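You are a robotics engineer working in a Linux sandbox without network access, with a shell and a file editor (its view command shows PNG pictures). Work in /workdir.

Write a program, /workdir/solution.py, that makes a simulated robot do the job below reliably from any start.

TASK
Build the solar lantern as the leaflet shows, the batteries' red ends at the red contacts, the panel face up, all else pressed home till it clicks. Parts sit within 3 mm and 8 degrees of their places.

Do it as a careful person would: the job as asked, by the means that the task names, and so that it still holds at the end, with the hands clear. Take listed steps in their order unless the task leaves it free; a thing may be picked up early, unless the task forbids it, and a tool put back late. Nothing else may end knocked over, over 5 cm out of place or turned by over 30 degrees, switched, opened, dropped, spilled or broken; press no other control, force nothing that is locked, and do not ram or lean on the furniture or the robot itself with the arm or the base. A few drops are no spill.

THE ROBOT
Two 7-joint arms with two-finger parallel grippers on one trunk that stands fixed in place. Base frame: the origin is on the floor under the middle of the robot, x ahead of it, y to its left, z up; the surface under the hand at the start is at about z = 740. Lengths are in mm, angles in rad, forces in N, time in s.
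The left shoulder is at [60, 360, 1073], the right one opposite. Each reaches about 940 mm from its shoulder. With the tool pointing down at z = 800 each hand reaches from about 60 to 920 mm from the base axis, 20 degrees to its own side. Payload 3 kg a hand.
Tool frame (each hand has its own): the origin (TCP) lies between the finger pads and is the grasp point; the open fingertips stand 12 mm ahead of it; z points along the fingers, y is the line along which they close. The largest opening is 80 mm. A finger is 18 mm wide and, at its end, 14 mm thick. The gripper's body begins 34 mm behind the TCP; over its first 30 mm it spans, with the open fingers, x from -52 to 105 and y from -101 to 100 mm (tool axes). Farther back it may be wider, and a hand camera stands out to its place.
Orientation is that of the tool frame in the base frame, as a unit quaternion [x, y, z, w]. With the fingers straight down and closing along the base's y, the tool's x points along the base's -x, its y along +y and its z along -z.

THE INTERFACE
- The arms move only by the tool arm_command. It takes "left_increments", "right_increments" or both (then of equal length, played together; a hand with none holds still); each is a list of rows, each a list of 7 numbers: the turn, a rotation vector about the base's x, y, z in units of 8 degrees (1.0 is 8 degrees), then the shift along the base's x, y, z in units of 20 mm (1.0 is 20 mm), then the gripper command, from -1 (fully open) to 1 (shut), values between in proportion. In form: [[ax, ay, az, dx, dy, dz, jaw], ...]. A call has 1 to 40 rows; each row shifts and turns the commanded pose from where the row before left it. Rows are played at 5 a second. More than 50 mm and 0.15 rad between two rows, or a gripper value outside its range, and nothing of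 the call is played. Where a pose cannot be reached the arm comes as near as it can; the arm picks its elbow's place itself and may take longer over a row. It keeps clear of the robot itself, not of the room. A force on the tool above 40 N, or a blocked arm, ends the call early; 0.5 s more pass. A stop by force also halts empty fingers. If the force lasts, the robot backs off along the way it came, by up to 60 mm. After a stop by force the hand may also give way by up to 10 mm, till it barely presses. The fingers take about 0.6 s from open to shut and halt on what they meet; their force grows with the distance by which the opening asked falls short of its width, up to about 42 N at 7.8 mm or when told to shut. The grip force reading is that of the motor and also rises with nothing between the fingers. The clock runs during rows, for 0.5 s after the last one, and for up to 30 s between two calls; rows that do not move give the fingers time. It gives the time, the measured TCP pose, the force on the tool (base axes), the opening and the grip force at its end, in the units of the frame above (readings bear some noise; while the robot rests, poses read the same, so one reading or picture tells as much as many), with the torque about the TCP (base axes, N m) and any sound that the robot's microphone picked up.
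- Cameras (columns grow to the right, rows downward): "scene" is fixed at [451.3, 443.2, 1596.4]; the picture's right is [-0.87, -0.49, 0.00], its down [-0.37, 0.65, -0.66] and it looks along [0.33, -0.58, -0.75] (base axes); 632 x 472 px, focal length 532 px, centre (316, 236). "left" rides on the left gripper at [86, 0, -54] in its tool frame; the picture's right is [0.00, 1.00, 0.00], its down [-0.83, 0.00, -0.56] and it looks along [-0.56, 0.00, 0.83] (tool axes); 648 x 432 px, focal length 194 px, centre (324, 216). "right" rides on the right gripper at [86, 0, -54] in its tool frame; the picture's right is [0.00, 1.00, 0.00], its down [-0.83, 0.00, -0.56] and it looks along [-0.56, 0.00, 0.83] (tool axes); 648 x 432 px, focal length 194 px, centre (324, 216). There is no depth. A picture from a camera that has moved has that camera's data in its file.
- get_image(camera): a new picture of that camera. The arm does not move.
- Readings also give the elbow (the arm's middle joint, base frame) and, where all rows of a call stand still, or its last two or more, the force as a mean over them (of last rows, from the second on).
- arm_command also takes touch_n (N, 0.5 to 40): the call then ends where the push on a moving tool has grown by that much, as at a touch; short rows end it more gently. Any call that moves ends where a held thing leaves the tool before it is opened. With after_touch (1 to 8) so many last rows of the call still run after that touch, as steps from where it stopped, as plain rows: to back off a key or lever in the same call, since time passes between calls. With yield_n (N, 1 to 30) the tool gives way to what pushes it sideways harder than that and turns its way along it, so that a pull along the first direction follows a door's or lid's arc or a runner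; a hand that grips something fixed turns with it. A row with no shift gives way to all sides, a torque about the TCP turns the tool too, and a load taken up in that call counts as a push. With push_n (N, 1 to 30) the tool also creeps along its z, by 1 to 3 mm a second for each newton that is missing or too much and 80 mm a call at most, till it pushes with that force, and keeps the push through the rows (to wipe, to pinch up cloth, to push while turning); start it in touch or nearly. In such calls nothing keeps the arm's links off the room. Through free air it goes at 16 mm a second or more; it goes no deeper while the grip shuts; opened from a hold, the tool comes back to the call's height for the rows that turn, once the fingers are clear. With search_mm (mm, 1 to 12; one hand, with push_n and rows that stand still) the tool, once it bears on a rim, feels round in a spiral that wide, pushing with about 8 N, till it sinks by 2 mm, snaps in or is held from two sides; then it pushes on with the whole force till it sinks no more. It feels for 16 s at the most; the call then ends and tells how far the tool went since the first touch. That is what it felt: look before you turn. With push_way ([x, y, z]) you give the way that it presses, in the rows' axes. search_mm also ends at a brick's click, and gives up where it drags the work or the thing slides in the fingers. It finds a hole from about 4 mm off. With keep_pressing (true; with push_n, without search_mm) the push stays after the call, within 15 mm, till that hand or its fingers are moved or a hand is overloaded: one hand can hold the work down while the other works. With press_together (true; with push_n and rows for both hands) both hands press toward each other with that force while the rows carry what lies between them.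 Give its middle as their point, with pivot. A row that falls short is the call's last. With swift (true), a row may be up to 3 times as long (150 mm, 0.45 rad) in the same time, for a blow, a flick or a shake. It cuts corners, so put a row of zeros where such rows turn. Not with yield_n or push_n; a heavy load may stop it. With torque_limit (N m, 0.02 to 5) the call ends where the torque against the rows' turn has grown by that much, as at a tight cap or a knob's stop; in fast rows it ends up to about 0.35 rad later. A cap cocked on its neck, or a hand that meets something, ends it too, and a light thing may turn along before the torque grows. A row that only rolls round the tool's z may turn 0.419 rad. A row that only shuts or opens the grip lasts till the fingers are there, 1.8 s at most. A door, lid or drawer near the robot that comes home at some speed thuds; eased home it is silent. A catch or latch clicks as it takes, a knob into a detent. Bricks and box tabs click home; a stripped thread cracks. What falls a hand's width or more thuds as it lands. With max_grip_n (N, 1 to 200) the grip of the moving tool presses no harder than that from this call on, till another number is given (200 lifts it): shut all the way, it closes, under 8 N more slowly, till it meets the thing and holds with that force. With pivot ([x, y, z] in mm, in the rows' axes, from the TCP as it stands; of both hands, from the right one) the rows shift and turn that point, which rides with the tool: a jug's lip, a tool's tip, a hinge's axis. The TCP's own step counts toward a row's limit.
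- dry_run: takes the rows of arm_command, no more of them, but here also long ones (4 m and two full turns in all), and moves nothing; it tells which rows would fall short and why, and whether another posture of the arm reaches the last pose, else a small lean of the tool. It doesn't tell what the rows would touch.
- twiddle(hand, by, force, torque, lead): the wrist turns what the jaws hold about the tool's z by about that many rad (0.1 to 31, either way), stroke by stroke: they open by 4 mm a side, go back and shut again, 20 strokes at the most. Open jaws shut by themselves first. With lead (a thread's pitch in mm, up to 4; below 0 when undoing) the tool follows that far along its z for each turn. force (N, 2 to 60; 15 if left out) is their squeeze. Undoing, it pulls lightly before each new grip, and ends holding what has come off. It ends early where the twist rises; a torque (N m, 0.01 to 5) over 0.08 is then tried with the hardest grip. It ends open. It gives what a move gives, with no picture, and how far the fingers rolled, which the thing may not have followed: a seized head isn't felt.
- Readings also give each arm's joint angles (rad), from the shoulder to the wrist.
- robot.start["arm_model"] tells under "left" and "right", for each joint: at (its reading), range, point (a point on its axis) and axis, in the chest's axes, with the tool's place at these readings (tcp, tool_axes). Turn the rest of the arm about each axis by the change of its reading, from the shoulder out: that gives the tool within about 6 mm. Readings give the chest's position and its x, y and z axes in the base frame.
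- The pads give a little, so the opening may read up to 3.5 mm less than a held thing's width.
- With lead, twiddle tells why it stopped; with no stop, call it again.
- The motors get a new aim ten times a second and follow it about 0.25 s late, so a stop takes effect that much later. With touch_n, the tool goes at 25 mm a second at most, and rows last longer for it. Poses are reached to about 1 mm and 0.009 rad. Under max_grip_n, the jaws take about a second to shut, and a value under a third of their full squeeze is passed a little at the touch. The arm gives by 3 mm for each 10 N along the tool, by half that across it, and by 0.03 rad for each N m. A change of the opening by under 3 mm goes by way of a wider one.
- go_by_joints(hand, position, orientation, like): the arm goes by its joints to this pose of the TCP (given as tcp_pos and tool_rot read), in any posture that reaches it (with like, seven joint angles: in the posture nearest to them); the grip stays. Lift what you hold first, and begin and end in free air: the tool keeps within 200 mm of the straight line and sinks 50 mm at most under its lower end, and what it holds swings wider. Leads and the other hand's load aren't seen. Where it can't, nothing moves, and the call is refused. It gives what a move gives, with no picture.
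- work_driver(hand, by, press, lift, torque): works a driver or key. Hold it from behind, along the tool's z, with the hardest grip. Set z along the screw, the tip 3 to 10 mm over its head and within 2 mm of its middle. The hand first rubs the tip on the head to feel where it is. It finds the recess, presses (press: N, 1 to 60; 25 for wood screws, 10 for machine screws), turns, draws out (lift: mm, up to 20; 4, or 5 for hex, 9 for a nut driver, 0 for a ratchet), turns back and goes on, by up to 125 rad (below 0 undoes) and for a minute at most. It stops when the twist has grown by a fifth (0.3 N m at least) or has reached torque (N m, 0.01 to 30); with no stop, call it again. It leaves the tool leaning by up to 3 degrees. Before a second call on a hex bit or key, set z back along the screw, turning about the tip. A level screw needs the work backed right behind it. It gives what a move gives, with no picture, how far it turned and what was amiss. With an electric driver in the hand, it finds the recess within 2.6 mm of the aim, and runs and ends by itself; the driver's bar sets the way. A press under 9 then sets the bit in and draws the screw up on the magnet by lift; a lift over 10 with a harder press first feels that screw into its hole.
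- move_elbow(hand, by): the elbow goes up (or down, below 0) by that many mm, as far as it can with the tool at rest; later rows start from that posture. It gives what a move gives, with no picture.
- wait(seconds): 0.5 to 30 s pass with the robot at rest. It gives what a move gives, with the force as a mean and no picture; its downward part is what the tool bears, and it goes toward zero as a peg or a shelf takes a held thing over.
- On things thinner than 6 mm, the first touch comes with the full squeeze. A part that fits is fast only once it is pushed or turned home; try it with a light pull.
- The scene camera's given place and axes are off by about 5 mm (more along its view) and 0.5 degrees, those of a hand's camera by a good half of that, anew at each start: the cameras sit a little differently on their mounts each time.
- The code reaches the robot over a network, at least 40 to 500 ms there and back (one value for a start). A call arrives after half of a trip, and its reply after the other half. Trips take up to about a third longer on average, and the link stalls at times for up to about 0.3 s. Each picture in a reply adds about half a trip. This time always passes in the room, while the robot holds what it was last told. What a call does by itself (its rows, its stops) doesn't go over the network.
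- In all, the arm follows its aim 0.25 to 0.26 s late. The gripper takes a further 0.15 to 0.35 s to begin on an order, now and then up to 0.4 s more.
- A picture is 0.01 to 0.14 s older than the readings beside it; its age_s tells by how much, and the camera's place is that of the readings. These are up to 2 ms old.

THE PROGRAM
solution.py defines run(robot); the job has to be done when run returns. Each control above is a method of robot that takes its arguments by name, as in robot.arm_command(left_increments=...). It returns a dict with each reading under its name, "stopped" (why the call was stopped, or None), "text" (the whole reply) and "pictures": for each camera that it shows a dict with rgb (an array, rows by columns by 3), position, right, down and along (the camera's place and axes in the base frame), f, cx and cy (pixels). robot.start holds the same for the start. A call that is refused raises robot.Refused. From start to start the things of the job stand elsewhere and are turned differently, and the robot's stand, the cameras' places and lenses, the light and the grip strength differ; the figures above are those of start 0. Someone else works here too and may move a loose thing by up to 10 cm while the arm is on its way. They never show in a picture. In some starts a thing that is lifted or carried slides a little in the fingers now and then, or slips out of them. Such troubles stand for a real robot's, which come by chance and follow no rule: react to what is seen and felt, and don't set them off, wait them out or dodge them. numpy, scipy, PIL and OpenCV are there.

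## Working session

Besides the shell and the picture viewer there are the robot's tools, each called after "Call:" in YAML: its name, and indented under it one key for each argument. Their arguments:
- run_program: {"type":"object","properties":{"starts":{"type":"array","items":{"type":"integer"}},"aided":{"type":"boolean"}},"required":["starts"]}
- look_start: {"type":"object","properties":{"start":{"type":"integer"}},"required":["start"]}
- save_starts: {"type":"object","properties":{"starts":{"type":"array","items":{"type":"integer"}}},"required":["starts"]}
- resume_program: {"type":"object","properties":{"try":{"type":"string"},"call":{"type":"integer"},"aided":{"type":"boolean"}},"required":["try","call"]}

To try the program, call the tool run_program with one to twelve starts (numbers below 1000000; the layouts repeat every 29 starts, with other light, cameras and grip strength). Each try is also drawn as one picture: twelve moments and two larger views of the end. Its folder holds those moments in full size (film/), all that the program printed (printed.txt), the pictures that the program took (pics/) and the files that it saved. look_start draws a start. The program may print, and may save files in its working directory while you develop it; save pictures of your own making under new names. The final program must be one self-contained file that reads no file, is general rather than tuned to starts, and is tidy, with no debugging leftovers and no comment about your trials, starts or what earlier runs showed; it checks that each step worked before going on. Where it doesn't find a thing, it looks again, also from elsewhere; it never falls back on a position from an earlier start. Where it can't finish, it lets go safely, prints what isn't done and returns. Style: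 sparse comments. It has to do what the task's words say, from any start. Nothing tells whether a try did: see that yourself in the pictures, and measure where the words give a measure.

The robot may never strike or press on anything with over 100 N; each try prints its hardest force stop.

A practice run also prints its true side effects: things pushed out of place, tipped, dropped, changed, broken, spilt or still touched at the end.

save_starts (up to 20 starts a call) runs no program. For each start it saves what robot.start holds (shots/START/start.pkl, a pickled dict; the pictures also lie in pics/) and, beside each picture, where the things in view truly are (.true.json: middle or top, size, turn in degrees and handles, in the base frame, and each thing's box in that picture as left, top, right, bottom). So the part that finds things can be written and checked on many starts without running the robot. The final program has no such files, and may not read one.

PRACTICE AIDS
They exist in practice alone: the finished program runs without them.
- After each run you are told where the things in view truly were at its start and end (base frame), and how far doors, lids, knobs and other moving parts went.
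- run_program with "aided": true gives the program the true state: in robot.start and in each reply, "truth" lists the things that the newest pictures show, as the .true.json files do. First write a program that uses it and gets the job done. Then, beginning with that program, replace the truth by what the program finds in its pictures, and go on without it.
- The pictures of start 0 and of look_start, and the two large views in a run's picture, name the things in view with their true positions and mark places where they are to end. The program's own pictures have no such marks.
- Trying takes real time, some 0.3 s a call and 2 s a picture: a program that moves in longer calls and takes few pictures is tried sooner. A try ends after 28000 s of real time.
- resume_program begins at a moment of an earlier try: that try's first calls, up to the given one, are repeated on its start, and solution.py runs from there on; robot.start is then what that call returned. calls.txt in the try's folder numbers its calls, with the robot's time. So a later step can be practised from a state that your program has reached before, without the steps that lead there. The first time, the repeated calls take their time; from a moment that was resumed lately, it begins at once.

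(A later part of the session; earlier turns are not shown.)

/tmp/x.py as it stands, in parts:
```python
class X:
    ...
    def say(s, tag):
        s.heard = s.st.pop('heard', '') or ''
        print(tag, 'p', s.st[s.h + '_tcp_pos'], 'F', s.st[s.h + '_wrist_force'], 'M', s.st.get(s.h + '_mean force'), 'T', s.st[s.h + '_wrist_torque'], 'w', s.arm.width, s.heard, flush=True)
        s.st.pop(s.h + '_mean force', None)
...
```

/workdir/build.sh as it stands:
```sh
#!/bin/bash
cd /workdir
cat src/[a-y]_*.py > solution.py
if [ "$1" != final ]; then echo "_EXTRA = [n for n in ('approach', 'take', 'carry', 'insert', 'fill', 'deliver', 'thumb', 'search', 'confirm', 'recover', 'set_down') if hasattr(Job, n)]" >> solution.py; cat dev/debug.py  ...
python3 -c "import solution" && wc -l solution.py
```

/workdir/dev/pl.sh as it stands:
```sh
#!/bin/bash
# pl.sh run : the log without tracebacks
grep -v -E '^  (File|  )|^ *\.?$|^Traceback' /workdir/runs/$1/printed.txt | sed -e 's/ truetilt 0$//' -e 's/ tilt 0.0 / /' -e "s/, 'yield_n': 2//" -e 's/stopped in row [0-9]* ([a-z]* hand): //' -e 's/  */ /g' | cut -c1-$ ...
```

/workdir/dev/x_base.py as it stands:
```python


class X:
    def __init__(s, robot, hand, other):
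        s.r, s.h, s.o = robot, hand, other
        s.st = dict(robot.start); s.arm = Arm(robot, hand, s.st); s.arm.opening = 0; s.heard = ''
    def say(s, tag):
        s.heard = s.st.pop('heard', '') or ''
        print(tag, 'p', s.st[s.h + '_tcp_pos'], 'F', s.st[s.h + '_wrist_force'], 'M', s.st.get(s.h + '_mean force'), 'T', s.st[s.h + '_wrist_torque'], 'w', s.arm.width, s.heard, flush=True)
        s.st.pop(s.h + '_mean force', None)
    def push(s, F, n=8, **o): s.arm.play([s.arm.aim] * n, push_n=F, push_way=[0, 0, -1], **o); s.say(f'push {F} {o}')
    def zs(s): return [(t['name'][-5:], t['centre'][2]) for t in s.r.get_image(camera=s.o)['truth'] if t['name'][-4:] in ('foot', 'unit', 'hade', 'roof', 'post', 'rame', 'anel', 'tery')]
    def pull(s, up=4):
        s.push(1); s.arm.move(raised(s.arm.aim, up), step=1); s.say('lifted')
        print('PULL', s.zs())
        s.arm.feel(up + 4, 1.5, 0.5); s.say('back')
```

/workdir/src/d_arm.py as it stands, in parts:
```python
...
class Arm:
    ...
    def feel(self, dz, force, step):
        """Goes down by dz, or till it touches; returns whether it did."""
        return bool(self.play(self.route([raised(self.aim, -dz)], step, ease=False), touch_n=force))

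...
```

View /tmp/a.png

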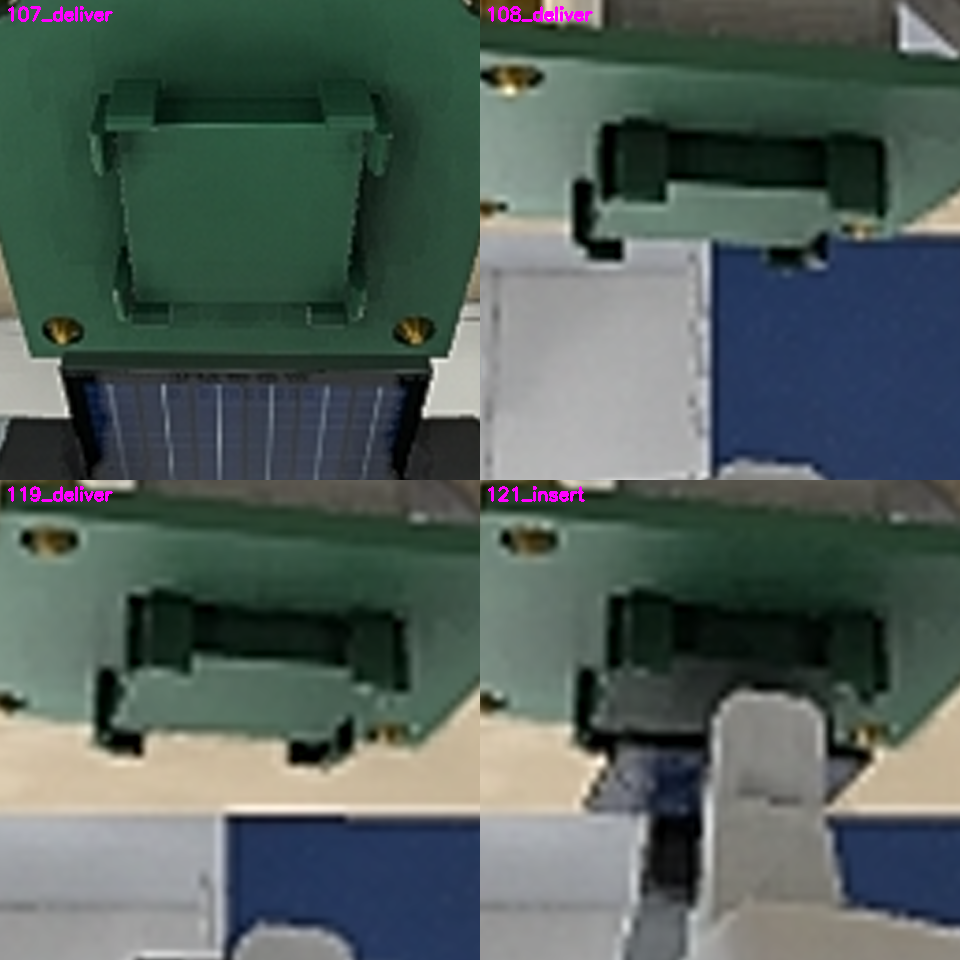

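```bash
cd /workdir && dev/pl.sh 014_start6 175 | sed -n '/PLAN post/,$p' | grep -v -E "pic .* foot|watch" | head -36; grep -l -E "slipped|left the tool|thud" runs/*/printed.txt
```

```text
[251|358] PLAN post right last=True cost 4.6 lean 10 to [ 827.3 -112.9 744. ] call 149
[257|364] pic 48 sure 0.76 post holder at [ 832.9 -348.7 752.5] yaw 75.5 ERR [-0.1 0.3 0.5] yaw 0.5
[258|366] pic 49 sure 0.74 post holder at [ 833.1 -348.6 752.5] yaw 75.5 ERR [0.1 0.4 0.5] yaw 0.5
[259|369] #155 r {'touch_n': 4} at [817.6, -407.0, 852.2] F [-0.4, -0.7, 1.0] w 21.7 
[277|390] held 0.83 w 7.2 slid [ 0.4 0. -0.5] [-0.1 -0.2 0. ] post at [ 826.8 -112.2 937.2] yaw 59.2 tilt 0.2 ERR [-0.2 -0.2 0.2] yaw 0.0
[280|398] held 0.86 w 7.2 slid [-0.1 -0.3 -0.1] [-0.1 0.1 0. ] post at [ 828.4 -112.3 823.4] yaw 59.2 tilt 0.3 ERR [ 0.4 -0.3 -0.6] yaw -0.0
[283|403] #169 r {'touch_n': 3} at [827.6, -111.7, 849.2] F [0.1, -0.3, 0.5] w 7.2 touch;
[286|406] #170 r {'push_n': 10} at [827.8, -112.4, 848.1] F [-0.7, -0.2, 11.3] w 7.2 snap 
[288|409] #171 r {'push_n': 1} at [827.6, -112.5, 848.1] F [1.2, -0.9, 0.6] w 7.2 
[293|413] CONFIRM True clicked True sure 0.77 misfit 1.3 post at [ 828.7 -112.3 803.3] yaw 59.4 tilt 0.5 ERR [0.7 0.7 0.3] yaw -0.0
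[301|418] PLAN post right last=True cost 2.6 lean 0 to [ 744.5 -110.6 744. ] call 177
[303|421] pic 57 sure 0.80 post holder at [ 833.3 -348.6 752.5] yaw 75.4 ERR [0.3 0.4 0.5] yaw 0.4
[304|423] pic 58 sure 0.82 post holder at [ 833. -348.9 752.5] yaw 75.4 ERR [0. 0.1 0.5] yaw 0.4
[306|425] #183 r {'touch_n': 4} at [828.3, -368.1, 852.1] F [-1.1, -0.1, 0.3] w 22.1 
[322|446] held 0.85 w 7.1 slid [ 0.1 -0.4 -0.5] [ 0. 0.2 -0.1] post at [ 745.3 -110.6 945.1] yaw 89.4 tilt 0.1 ERR [ 0.3 -0.6 0.1] yaw -0.0
[326|452] held 0.91 w 7.1 slid [-0.1 -0.4 0.3] [-0.1 0.2 -0.1] post at [ 745.8 -110.6 823.2] yaw 89.5 ERR [-0.2 -0.6 -0.8] yaw 0.0
[328|457] #198 r {'touch_n': 3} at [744.5, -110.6, 858.5] F [-0.4, -0.7, 0.6] w 7.1 touch; 
[330|461] #199 r {'push_n': 10} at [744.5, -111.0, 847.7] F [-1.9, -0.6, 8.5] w 7.1 snap 
[332|463] #200 r {'push_n': 1} at [743.6, -111.1, 847.9] F [1.0, 0.1, 0.5] w 7.1 
[337|468] CONFIRM True clicked True sure 0.80 misfit 0.8 post at [ 744.2 -111.4 803.3] yaw 89.0 tilt 0.2 ERR [ 0.2 -0.4 0.3] yaw -0.0
[342|471] PLAN post right last=True cost 7.6 lean 15 to [829.7 -28.2 744. ] call 206
[345|474] pic 66 sure 0.82 post holder at [ 833.2 -348.6 752.5] yaw 75.5 ERR [0.2 0.4 0.5] yaw 0.5
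[346|475] pic 67 sure 0.78 post holder at [ 833.1 -348.7 752.5] yaw 75.5 ERR [0.1 0.3 0.5] yaw 0.5
[347|477] #212 r {'touch_n': 4} at [836.9, -329.5, 855.5] F [-0.5, 0.1, 0.2] w 22.0 
[353|485] #216 r {} at [830.8, -71.3, 995.7] F [0.3, 1.8, 0.7] w 0.3 thud the held thing left the tool; the comm
[357|485] TROUBLE in carry the post slipped out
the post slipped out; trying again
[361|489] hunt 0.00 post at [831.9 -71.2 946.7] yaw 74.2 tilt 0.1 ERR [ 3.9 41.8 143.7] yaw -0.0
[364|492] hunt 0.74 post at [ 840.3 -113.1 743.9] yaw -96.6 tilt 90.0 ERR [-3.7 -0.1 -0.1] yaw -0.0 truetilt 90
[364|492] PLAN post right last=True cost 7.5 lean 15 to [829.7 -28.2 744. ] call 224
[367|495] pic 70 sure 0.82 post holder at [ 833.2 -348.8 752.5] yaw 75.4 ERR [0.2 0.2 0.5] yaw 0.4
[368|496] pic 71 sure 0.84 post holder at [ 833.1 -348.6 752.5] yaw 75.4 ERR [0.1 0.4 0.5] yaw 0.4
[369|499] #230 r {'touch_n': 4} at [847.4, -290.3, 855.0] F [-0.4, 0.5, 0.0] w 21.8 
[385|516] held 0.80 w 6.9 slid [ 4.3 -0.3 17.6] [ 0.1 0.1 -0. ] post at [830. -29.1 926.4] yaw 88.9 ERR [-0. -0.1 -0.6] yaw -0.0
[388|522] held 0.89 w 6.9 slid [ 3.9 -0.1 18.3] [-0. 0. 0.] post at [830. -28.3 823. ] yaw 88.9 ERR [ 1. -0.3 -1. ] yaw -0.0
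[391|528] #244 r {'touch_n': 3} at [828.8, -29.1, 870.4] F [0.7, 0.3, -0.1] w 6.9 snap touch;
runs/014_start6/printed.txt
```

```bash
cd /workdir && cat > dev/x_a.py <<'EOF'

def run(robot):
    x = X(robot, 'right', 'left'); arm = x.arm
    arm.feel(22, 3, 1.4); x.say('first')
    for F in (2, 2, 2.5, 2.5, 3, 3, 3.5, 3.5, 4, 4, 4.5, 5, 5.5, 6, 7, 8):
        arm.feel(6, F, 0.5); x.say(f'touch {F}')
        if x.heard: break
    for F in (2, 3, 4, 5, 6, 8):
        if 'pop' in x.heard: break
        arm.feel(6, F, 0.5); x.say(f'after {F}')
    print(' ' * 100)
EOF
cat dev/x_base.py dev/x_a.py > /tmp/x.py && ./build.sh /tmp/x.py
```

```text
1353 solution.py
```

Call:
resume_program:
  try: "014_start9"
  call: 281

```text
start 9: the program ran to its end; ended at 536 s after 12 calls; force stops 0; side effects: sl roof is still touched; picture: runs/026_start9/film.png
truly, at the start (base frame, mm): lantern foot middle [705.0, -74.0, 756.0], turned -106.0 degrees; lantern solar panel middle [647.0, 105.0, 756.0], turned -76.0 degrees; red-ended battery middle [621.0, 206.0, 753.0], turned 14.0 degrees; red-ended battery middle [633.0, 162.0, 753.0], turned 14.0 degrees; lamp unit middle [844.0, -30.0, 774.0], turned -109.0 degrees; opal shade middle [754.0, 193.0, 776.0], turned -105.0 degrees; corner post middle [803.0, -299.0, 804.0], turned -71.0 degrees; corner post middle [816.0, -337.0, 804.0], turned -71.0 degrees; corner post middle [829.0, -375.0, 804.0], turned -71.0 degrees; corner post middle [842.0, -413.0, 804.0], turned -71.0 degrees; lantern roof middle [673.0, -259.0, 754.0], turned -98.0 degrees; panel frame middle [715.0, -397.0, 748.0], turned -89.0 degrees; parts rest middle [636.0, 148.0, 747.0], turned -76.0 degrees
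truly, at the end (base frame, mm): lantern foot middle [705.0, -76.0, 756.0], turned -106.0 degrees; lantern solar panel middle [647.0, 105.0, 756.0], turned -76.0 degrees; lamp unit middle [705.0, -75.0, 790.0], turned -106.0 degrees; opal shade middle [705.0, -75.0, 818.0], turned -106.0 degrees; corner post middle [734.0, -128.0, 803.0], turned -61.0 degrees; corner post middle [653.0, -104.0, 803.0], turned -46.0 degrees; corner post middle [757.0, -47.0, 803.0], turned -31.0 degrees; corner post middle [677.0, -23.0, 803.0], turned -77.0 degrees; lantern roof middle [705.0, -75.0, 861.0], turned -106.0 degrees; panel frame middle [715.0, -397.0, 748.0], turned -89.0 degrees; parts rest middle [636.0, 148.0, 747.0], turned -76.0 degrees; post holder middle [822.0, -356.0, 752.0], turned -71.0 degrees; leaflet middle [1058.0, 28.0, 873.0], turned -75.0 degrees
first p [705.6, -75.8, 876.0] F [-0.1, 1.5, 1.0] M None T [-0.02, -0.03, 0.01] w 43.4 
touch 2 p [705.6, -75.8, 876.0] F [-0.3, 0.0, -0.6] M None T [-0.04, -0.02, -0.01] w 43.4 
touch 2 p [705.6, -75.8, 876.0] F [-0.6, 0.2, 0.5] M None T [-0.05, 0.0, 0.01] w 43.4 
touch 2.5 p [705.9, -75.7, 876.0] F [-0.4, 0.8, 0.2] M None T [0.0, -0.01, -0.01] w 43.4 
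touch 2.5 p [705.9, -75.6, 876.0] F [0.9, -0.1, 0.8] M None T [-0.02, 0.0, -0.01] w 43.4 
touch 3 p [706.0, -75.8, 875.1] F [-0.3, 0.7, -1.7] M None T [-0.02, 0.0, 0.0] w 43.4 snap
after 2 p [706.0, -75.6, 875.0] F [0.1, -1.0, 0.2] M None T [-0.05, 0.02, 0.02] w 43.4 
after 3 p [705.9, -75.7, 875.0] F [-0.3, 0.6, -0.2] M None T [-0.02, -0.04, -0.01] w 43.4 
after 4 p [705.9, -75.8, 875.0] F [-0.1, 0.1, 0.2] M None T [0.0, -0.04, 0.04] w 43.4 
after 5 p [706.0, -75.7, 874.9] F [-0.5, 0.7, 0.4] M None T [-0.1, -0.03, 0.02] w 43.4 
after 6 p [706.0, -75.6, 874.9] F [1.0, 1.2, 1.2] M None T [-0.06, -0.03, 0.03] w 43.4 
after 8 p [706.0, -75.6, 874.9] F [-0.2, -0.3, 1.3] M None T [-0.09, 0.01, 0.01] w 43.4
```

```bash
cd /workdir; ls; wc -l src/*; cat build.sh; cat src/a_geom.py src/b_shapes.py
```

```text
build.sh
dev
pics
runs
shots
solution.py
src
start0
  182 src/a_geom.py
   91 src/b_shapes.py
  336 src/c_vision.py
  142 src/d_arm.py
  107 src/e_plan.py
  391 src/f_job.py
 1249 total
#!/bin/bash
cd /workdir
cat src/[a-y]_*.py > solution.py
if [ "$1" != final ]; then echo "_EXTRA = [n for n in ('approach', 'take', 'carry', 'insert', 'fill', 'deliver', 'thumb', 'search', 'confirm', 'recover', 'set_down') if hasattr(Job, n)]" >> solution.py; cat dev/debug.py >> solution.py; [ -n "$1" ] && cat "$1" >> solution.py; fi
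python3 -c "import solution" && wc -l solution.py
"""Builds the solar lantern: batteries, lamp, shade, posts, roof, panel, frame.

Parts are found by fitting box-and-rod models to the hand cameras' pictures.
Lengths are in mm, angles in degrees, poses are 4 x 4 matrices in the base frame.
"""
import itertools

import cv2
import numpy as np
from scipy.spatial.transform import Rotation

TABLE = 740.0
UP = np.array([0.0, 0.0, 1.0])
HANDS = ('left', 'right')
WOOD, GREEN, GOLD, RED, BLUE, PALE, DARK, ANY = range(8)


class Trouble(Exception):
    """A step did not work."""


# ---------------------------------------------------------------- geometry

def pose(p=(0, 0, 0), turn=(0, 0, 0)):
    T = np.eye(4)
    T[:3, :3] = Rotation.from_rotvec(np.radians(turn)).as_matrix()
    T[:3, 3] = p
    return T


def spin(yaw):
    return pose(turn=(0, 0, yaw))


def inv(T):
    return np.linalg.inv(T)


def apply(T, points):
    return np.asarray(points, float) @ T[:3, :3].T + T[:3, 3]


def shifted(T, d):
    return pose(d) @ T


def raised(T, dz):
    return shifted(T, dz * UP)


def turned(T, turn, about):
    return pose(about, turn) @ pose(-np.asarray(about)) @ T


def unit(v):
    return v / np.maximum(np.sqrt((v * v).sum(-1, keepdims=True)), 1e-9)


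def turn_between(A, B):
    return np.degrees(Rotation.from_matrix(B[:3, :3] @ A[:3, :3].T).as_rotvec())


def distance(A, B):
    return np.linalg.norm(A[:3, 3] - B[:3, 3])


def wrap(angle):
    return (angle + 180) % 360 - 180


DOWN = pose(turn=(0, 180, 0))


class Solids:
    """Boxes and rods (round about their own z), each with a pose, half sizes and a colour."""

    def __init__(self, T, half, rod, colour):
        self.T, self.half, self.rod, self.colour = T, half, rod, colour

    def __add__(self, other):
        return Solids(*(np.concatenate(pair) for pair in zip(vars(self).values(), vars(other).values())))

    def __getitem__(self, keep):
        return Solids(*(a[keep] for a in vars(self).values()))

    def moved(self, T):
        return Solids(T @ self.T, self.half, self.rod, self.colour)

    def grown(self, d):
        return Solids(self.T, self.half + d, self.rod, self.colour)

    def lowest(self):
        upright = np.abs(self.T[:, 2, :3]) * self.half
        across = np.where(self.rod, np.hypot(upright[:, 0], upright[:, 1]), upright[:, 0] + upright[:, 1])
        return (self.T[:, 2, 3] - across - upright[:, 2]).min()

    def highest(self):
        return -self.moved(DOWN).lowest()

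    def corners(self):
        signs = np.array(list(itertools.product((1, -1), repeat=3)))
        return (self.T[:, None, :3, 3] + (signs * self.half[:, None]) @ self.T[:, :3, :3].transpose(0, 2, 1)).reshape(-1, 3)

    def cast(self, eye, points):
        """First hit of each ray (1 is at its point, inf is none) and the colour there."""
        rays, to = points - eye, self.T[:, :3, 3] - eye
        ways = unit(rays)
        middle = unit(ways.sum(0))
        cone = np.arccos(np.clip((ways @ middle).min(initial=1), -1, 1))
        size = np.linalg.norm(self.half, axis=1) / np.linalg.norm(to, axis=1)
        s = self[(size >= 1) | (np.arccos(np.clip(unit(to) @ middle, -1, 1)) < cone + np.arcsin(np.minimum(size, 1)))]
        if not len(s.T) or not len(points):
            return np.full(len(points), np.inf), np.full(len(points), WOOD)
        axes = s.T[:, :3, :3].transpose(2, 0, 1)
        o = (axes * (eye - s.T[:, :3, 3])).sum(2)[..., None]
        d = (axes.reshape(-1, 3) @ rays.T).reshape(3, len(s.T), -1) + 1e-12
        centre, spread = -o / d, s.half.T[..., None] / np.abs(d)
        near, far = (centre - spread).max(0), (centre + spread).min(0)
        r = s.rod
        if r.any():
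            o, d = o[:2, r], d[:2, r]
            A, B = (d * d).sum(0), (o * d).sum(0)
            square = B * B - A * ((o * o).sum(0) - s.half[r, :1] ** 2)
            root = np.sqrt(np.maximum(square, 0))
            near[r] = np.maximum(near[r], (-B - root) / A)
            far[r] = np.where(square > 0, np.minimum(far[r], (-B + root) / A), -1)
        t = np.where((near < far) & (near > 0), near, np.inf)
        first = t.min(0)
        return first, np.where(np.isfinite(first), s.colour[t.argmin(0)], WOOD)

    def gap(self, other, enough=40.0):
        """A lower bound of the distance to other solids, by separating axes."""
        d = other.T[None, :, :3, 3] - self.T[:, None, :3, 3]
        spans = [np.einsum('mij,mj->mi', np.abs(s.T[:, :3, :3]), s.half) for s in (self, other)]
        i, j = np.nonzero((np.abs(d) - spans[0][:, None] - spans[1][None]).max(2) < enough)
        if not len(i):
            return enough
        A, B = self.T[i, :3, :3], other.T[j, :3, :3]
        a, b = A.transpose(0, 2, 1), B.transpose(0, 2, 1)
        crossed = np.cross(a[:, :, None], b[:, None]).reshape(-1, 9, 3)
        axes = unit(np.concatenate([a, b, crossed, d[i, j, None]], 1))
        apart = np.abs(axes @ d[i, j, :, None])[..., 0]
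        for solids, k, R in ((self, i, A), (other, j, B)):
            e = np.abs(axes @ R) * solids.half[k, None]
            apart -= e[..., 2] + np.where(solids.rod[k, None], np.hypot(e[..., 0], e[..., 1]), e[..., 0] + e[..., 1])
        apart[np.linalg.norm(axes, axis=2) < 0.5] = -np.inf
        return min(enough, apart.max(1).min())


NOTHING = Solids(np.zeros((0, 4, 4)), np.zeros((0, 3)), np.zeros(0, bool), np.zeros(0, int))


def box(colour, x, y, z, rod=False):
    """A solid between limits; a single number stands for plus and minus that much."""
    lo, hi = np.array([sorted(v) if np.ndim(v) else (-v, v) for v in (x, y, z)], float).T
    return Solids(pose((lo + hi) / 2)[None], ((hi - lo) / 2)[None], np.array([rod]), np.array([colour]))


def rod(colour, radius, z, x=0, y=0):
    return box(colour, (x - radius, x + radius), (y - radius, y + radius), z, rod=True)


def join(solids):
    return sum(solids, NOTHING)


def fourfold(solids):
    return join(solids.moved(spin(a)) for a in (0, 90, 180, 270))


def walls(colour, inner, outer, z):
    return fourfold(box(colour, (inner, outer), outer, z))


def gripper(width):
    fingers = join(box(DARK, 9, (s * width / 2, s * (width / 2 + 14)), (-6, 12))
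                   + box(PALE, 10.5, (s * width / 2, s * (width / 2 + 27)), (-34, -6)) for s in (1, -1))
    return fingers + PALM


PALM = (box(PALE, 24, 102, (-50, -34)) + box(PALE, 33, 103, (-104, -50)) + box(DARK, (-52, -29), 35, (-82, -45))
        + box(DARK, (30, 106), 16, (-82, -46)) + rod(PALE, 58, (-270, -104)))


# ---------------------------------------------------------------- the parts

class Kind:
    """A sort of thing, with z up and 0 at its underside.

    key is its main colour and hint the colour it is searched by; it looks the same after a turn by period.
    """

    def __init__(self, name, solids, key, period, hint=None):
        self.name, self.solids, self.key, self.period, self.hint = name, solids, key, period, hint or key

    def handled(self, width, bites, entry, press, wide=16, narrow=10, round_grip=False, thumb=(0, 0)):
        """bites are heights on the part and depths in the pads. entry is its way from first touch to home.

        The jaws are wider than it by wide to take it, and by narrow to let go.
        thumb is the opening, and the place along its x, for pressing on it with the fingertips.
        """
        self.width, self.bites, self.entry, self.press = width, bites, entry, press
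        self.wide, self.narrow, self.round_grip, self.thumb = wide, narrow, round_grip, thumb


SIGNS = list(itertools.product((1, -1), (1, -1)))
ON_SIDE = pose(turn=(0, 90, 0))

FOOT = Kind('foot', box(GREEN, 52, 52, (0, 16)) + box(DARK, 29.5, 29.5, (16, 18.7))
            + fourfold(rod(DARK, 4.2, (16, 16.1), 42, 42))
            + join(box(RED if a > 0 else PALE, (25.8 * a, 28 * a), (10 * b, 22 * b), (18.7, 33)) for a, b in SIGNS),
            GREEN, 360)
BATTERY = Kind('battery', (rod(DARK, 7, (-24.4, 9.6)) + rod(RED, 7, (9.6, 22.8))).moved(raised(ON_SIDE, 7)), RED, 360)
LAMP = Kind('lamp unit', box(PALE, 33, 33, (0, 26.5)) + box(PALE, 23.8, 23.8, (26.5, 33)) + rod(PALE, 9, (33, 67)), PALE, 90)
SHADE = Kind('shade', walls(PALE, 24.6, 27, (0, 66)) + walls(GREEN, 24.6, 27, (66, 72)), PALE, 90, GREEN)
POST = Kind('post', rod(GOLD, 3.9, (2.5, 114)) + rod(GOLD, 2, (0, 118)), GOLD, 0)
ROOF = Kind('roof', box(GREEN, 52, 52, (7.5, 13)) + box(GREEN, 22.2, 22.2, (0.5, 22.5)) + fourfold(
    rod(ANY, 5, (13, 13.1), 42, 42) + box(GREEN, (14.8, 24.8), (22.8, 24.8), (13, 27))
    + box(GREEN, (22.8, 24.8), (14.8, 24.8), (13, 27))), GREEN, 90)
PANEL = Kind('solar panel', box(DARK, 22, 22, (0, 2.9)) + box(ANY, 22, 22, (2.9, 3)) + box(BLUE, 20.5, 20.5, (3, 3.05)),
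             BLUE, 180)
FRAME = Kind('panel frame', walls(GOLD, 26, 29, (0, 14.5)) + walls(GOLD, 19.5, 29, (14.5, 17)), GOLD, 90)
REST = Kind('parts rest', box(PALE, 85, 40, (0, 6)), PALE, 360, BLUE)
HOLDER = Kind('post holder', box(PALE, 85, 25, (0, 25)), PALE, 180, GOLD)
LEAFLET = Kind('leaflet', box(PALE, 210, (0, 4), (0, 305)).moved(pose((0, 0, 2), (-30, 0, 0))), PALE, 360)

BATTERY.handled(14, [(7, 7), (7, 8.5), (7, 9.7)], entry=14, press=12, narrow=4, thumb=(0, -7))
LAMP.handled(18, [(56, 0), (60, 0)], entry=18, press=15, wide=20, round_grip=True)
SHADE.handled(54, [(58, 0), (63, 0)], entry=8, press=15, thumb=(40, 0))
POST.handled(8, [(98, 0), (104, 0), (104, 4)], entry=12, press=10, wide=14, narrow=8, round_grip=True)
ROOF.handled(44, [(19, 7), (19, 8.5)], entry=9, press=20)
PANEL.handled(44, [(1.5, 9.3), (1.5, 11.3)], entry=5, press=0, narrow=8)
FRAME.handled(58, [(11, 5), (11, 8)], entry=15, press=15, wide=14, thumb=(38, 0))

STEPS = [(BATTERY, pose((0, 15, 20))), (BATTERY, pose((0, -15, 20))), (LAMP, pose((0, 0, 16))), (SHADE, pose((0, 0, 42))),
         *[(POST, pose((42 * a, 42 * b, 4))) for a, b in SIGNS],
         (ROOF, pose((0, 0, 107.5))), (PANEL, pose((0, 0, 130.3))), (FRAME, pose((0, 0, 120.5)))]
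LOADS = {REST: [(BATTERY, pose((x, 0, 6), (0, 0, 90))) for x in (-15, -60)] + [(PANEL, pose((45, 0, 15)))],
         HOLDER: [(POST, pose((x, 0, 5))) for x in (-60, -20, 20, 60)]}


class Thing:
    """A thing in the room. What it carries moves with it."""

    def __init__(self, kind, T):
        self.kind, self.T, self.load, self.carrier = kind, T, [], None

    def family(self):
        return [self] + self.load

    def solids(self, T=None):
        own = join(t.kind.solids.moved(t.T) for t in self.family())
        return own if T is None else own.moved(T @ inv(self.T))

    def middle(self):
        return self.kind.solids.moved(self.T).T[:, :3, 3].mean(0)

    def misfit(self, T):
        """How far its farthest corner is from where it would be in the pose T."""
        corners = self.kind.solids.corners()
        return np.linalg.norm(apply(self.T, corners) - apply(T, corners), axis=1).max()

    def put(self, T):
        change = T @ inv(self.T)
        for t in self.family():
            t.T = change @ t.T

    def ride(self, carrier):
        if self.carrier:
            self.carrier.load.remove(self)
        self.carrier = carrier
        if carrier:
            carrier.load.append(self)
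```

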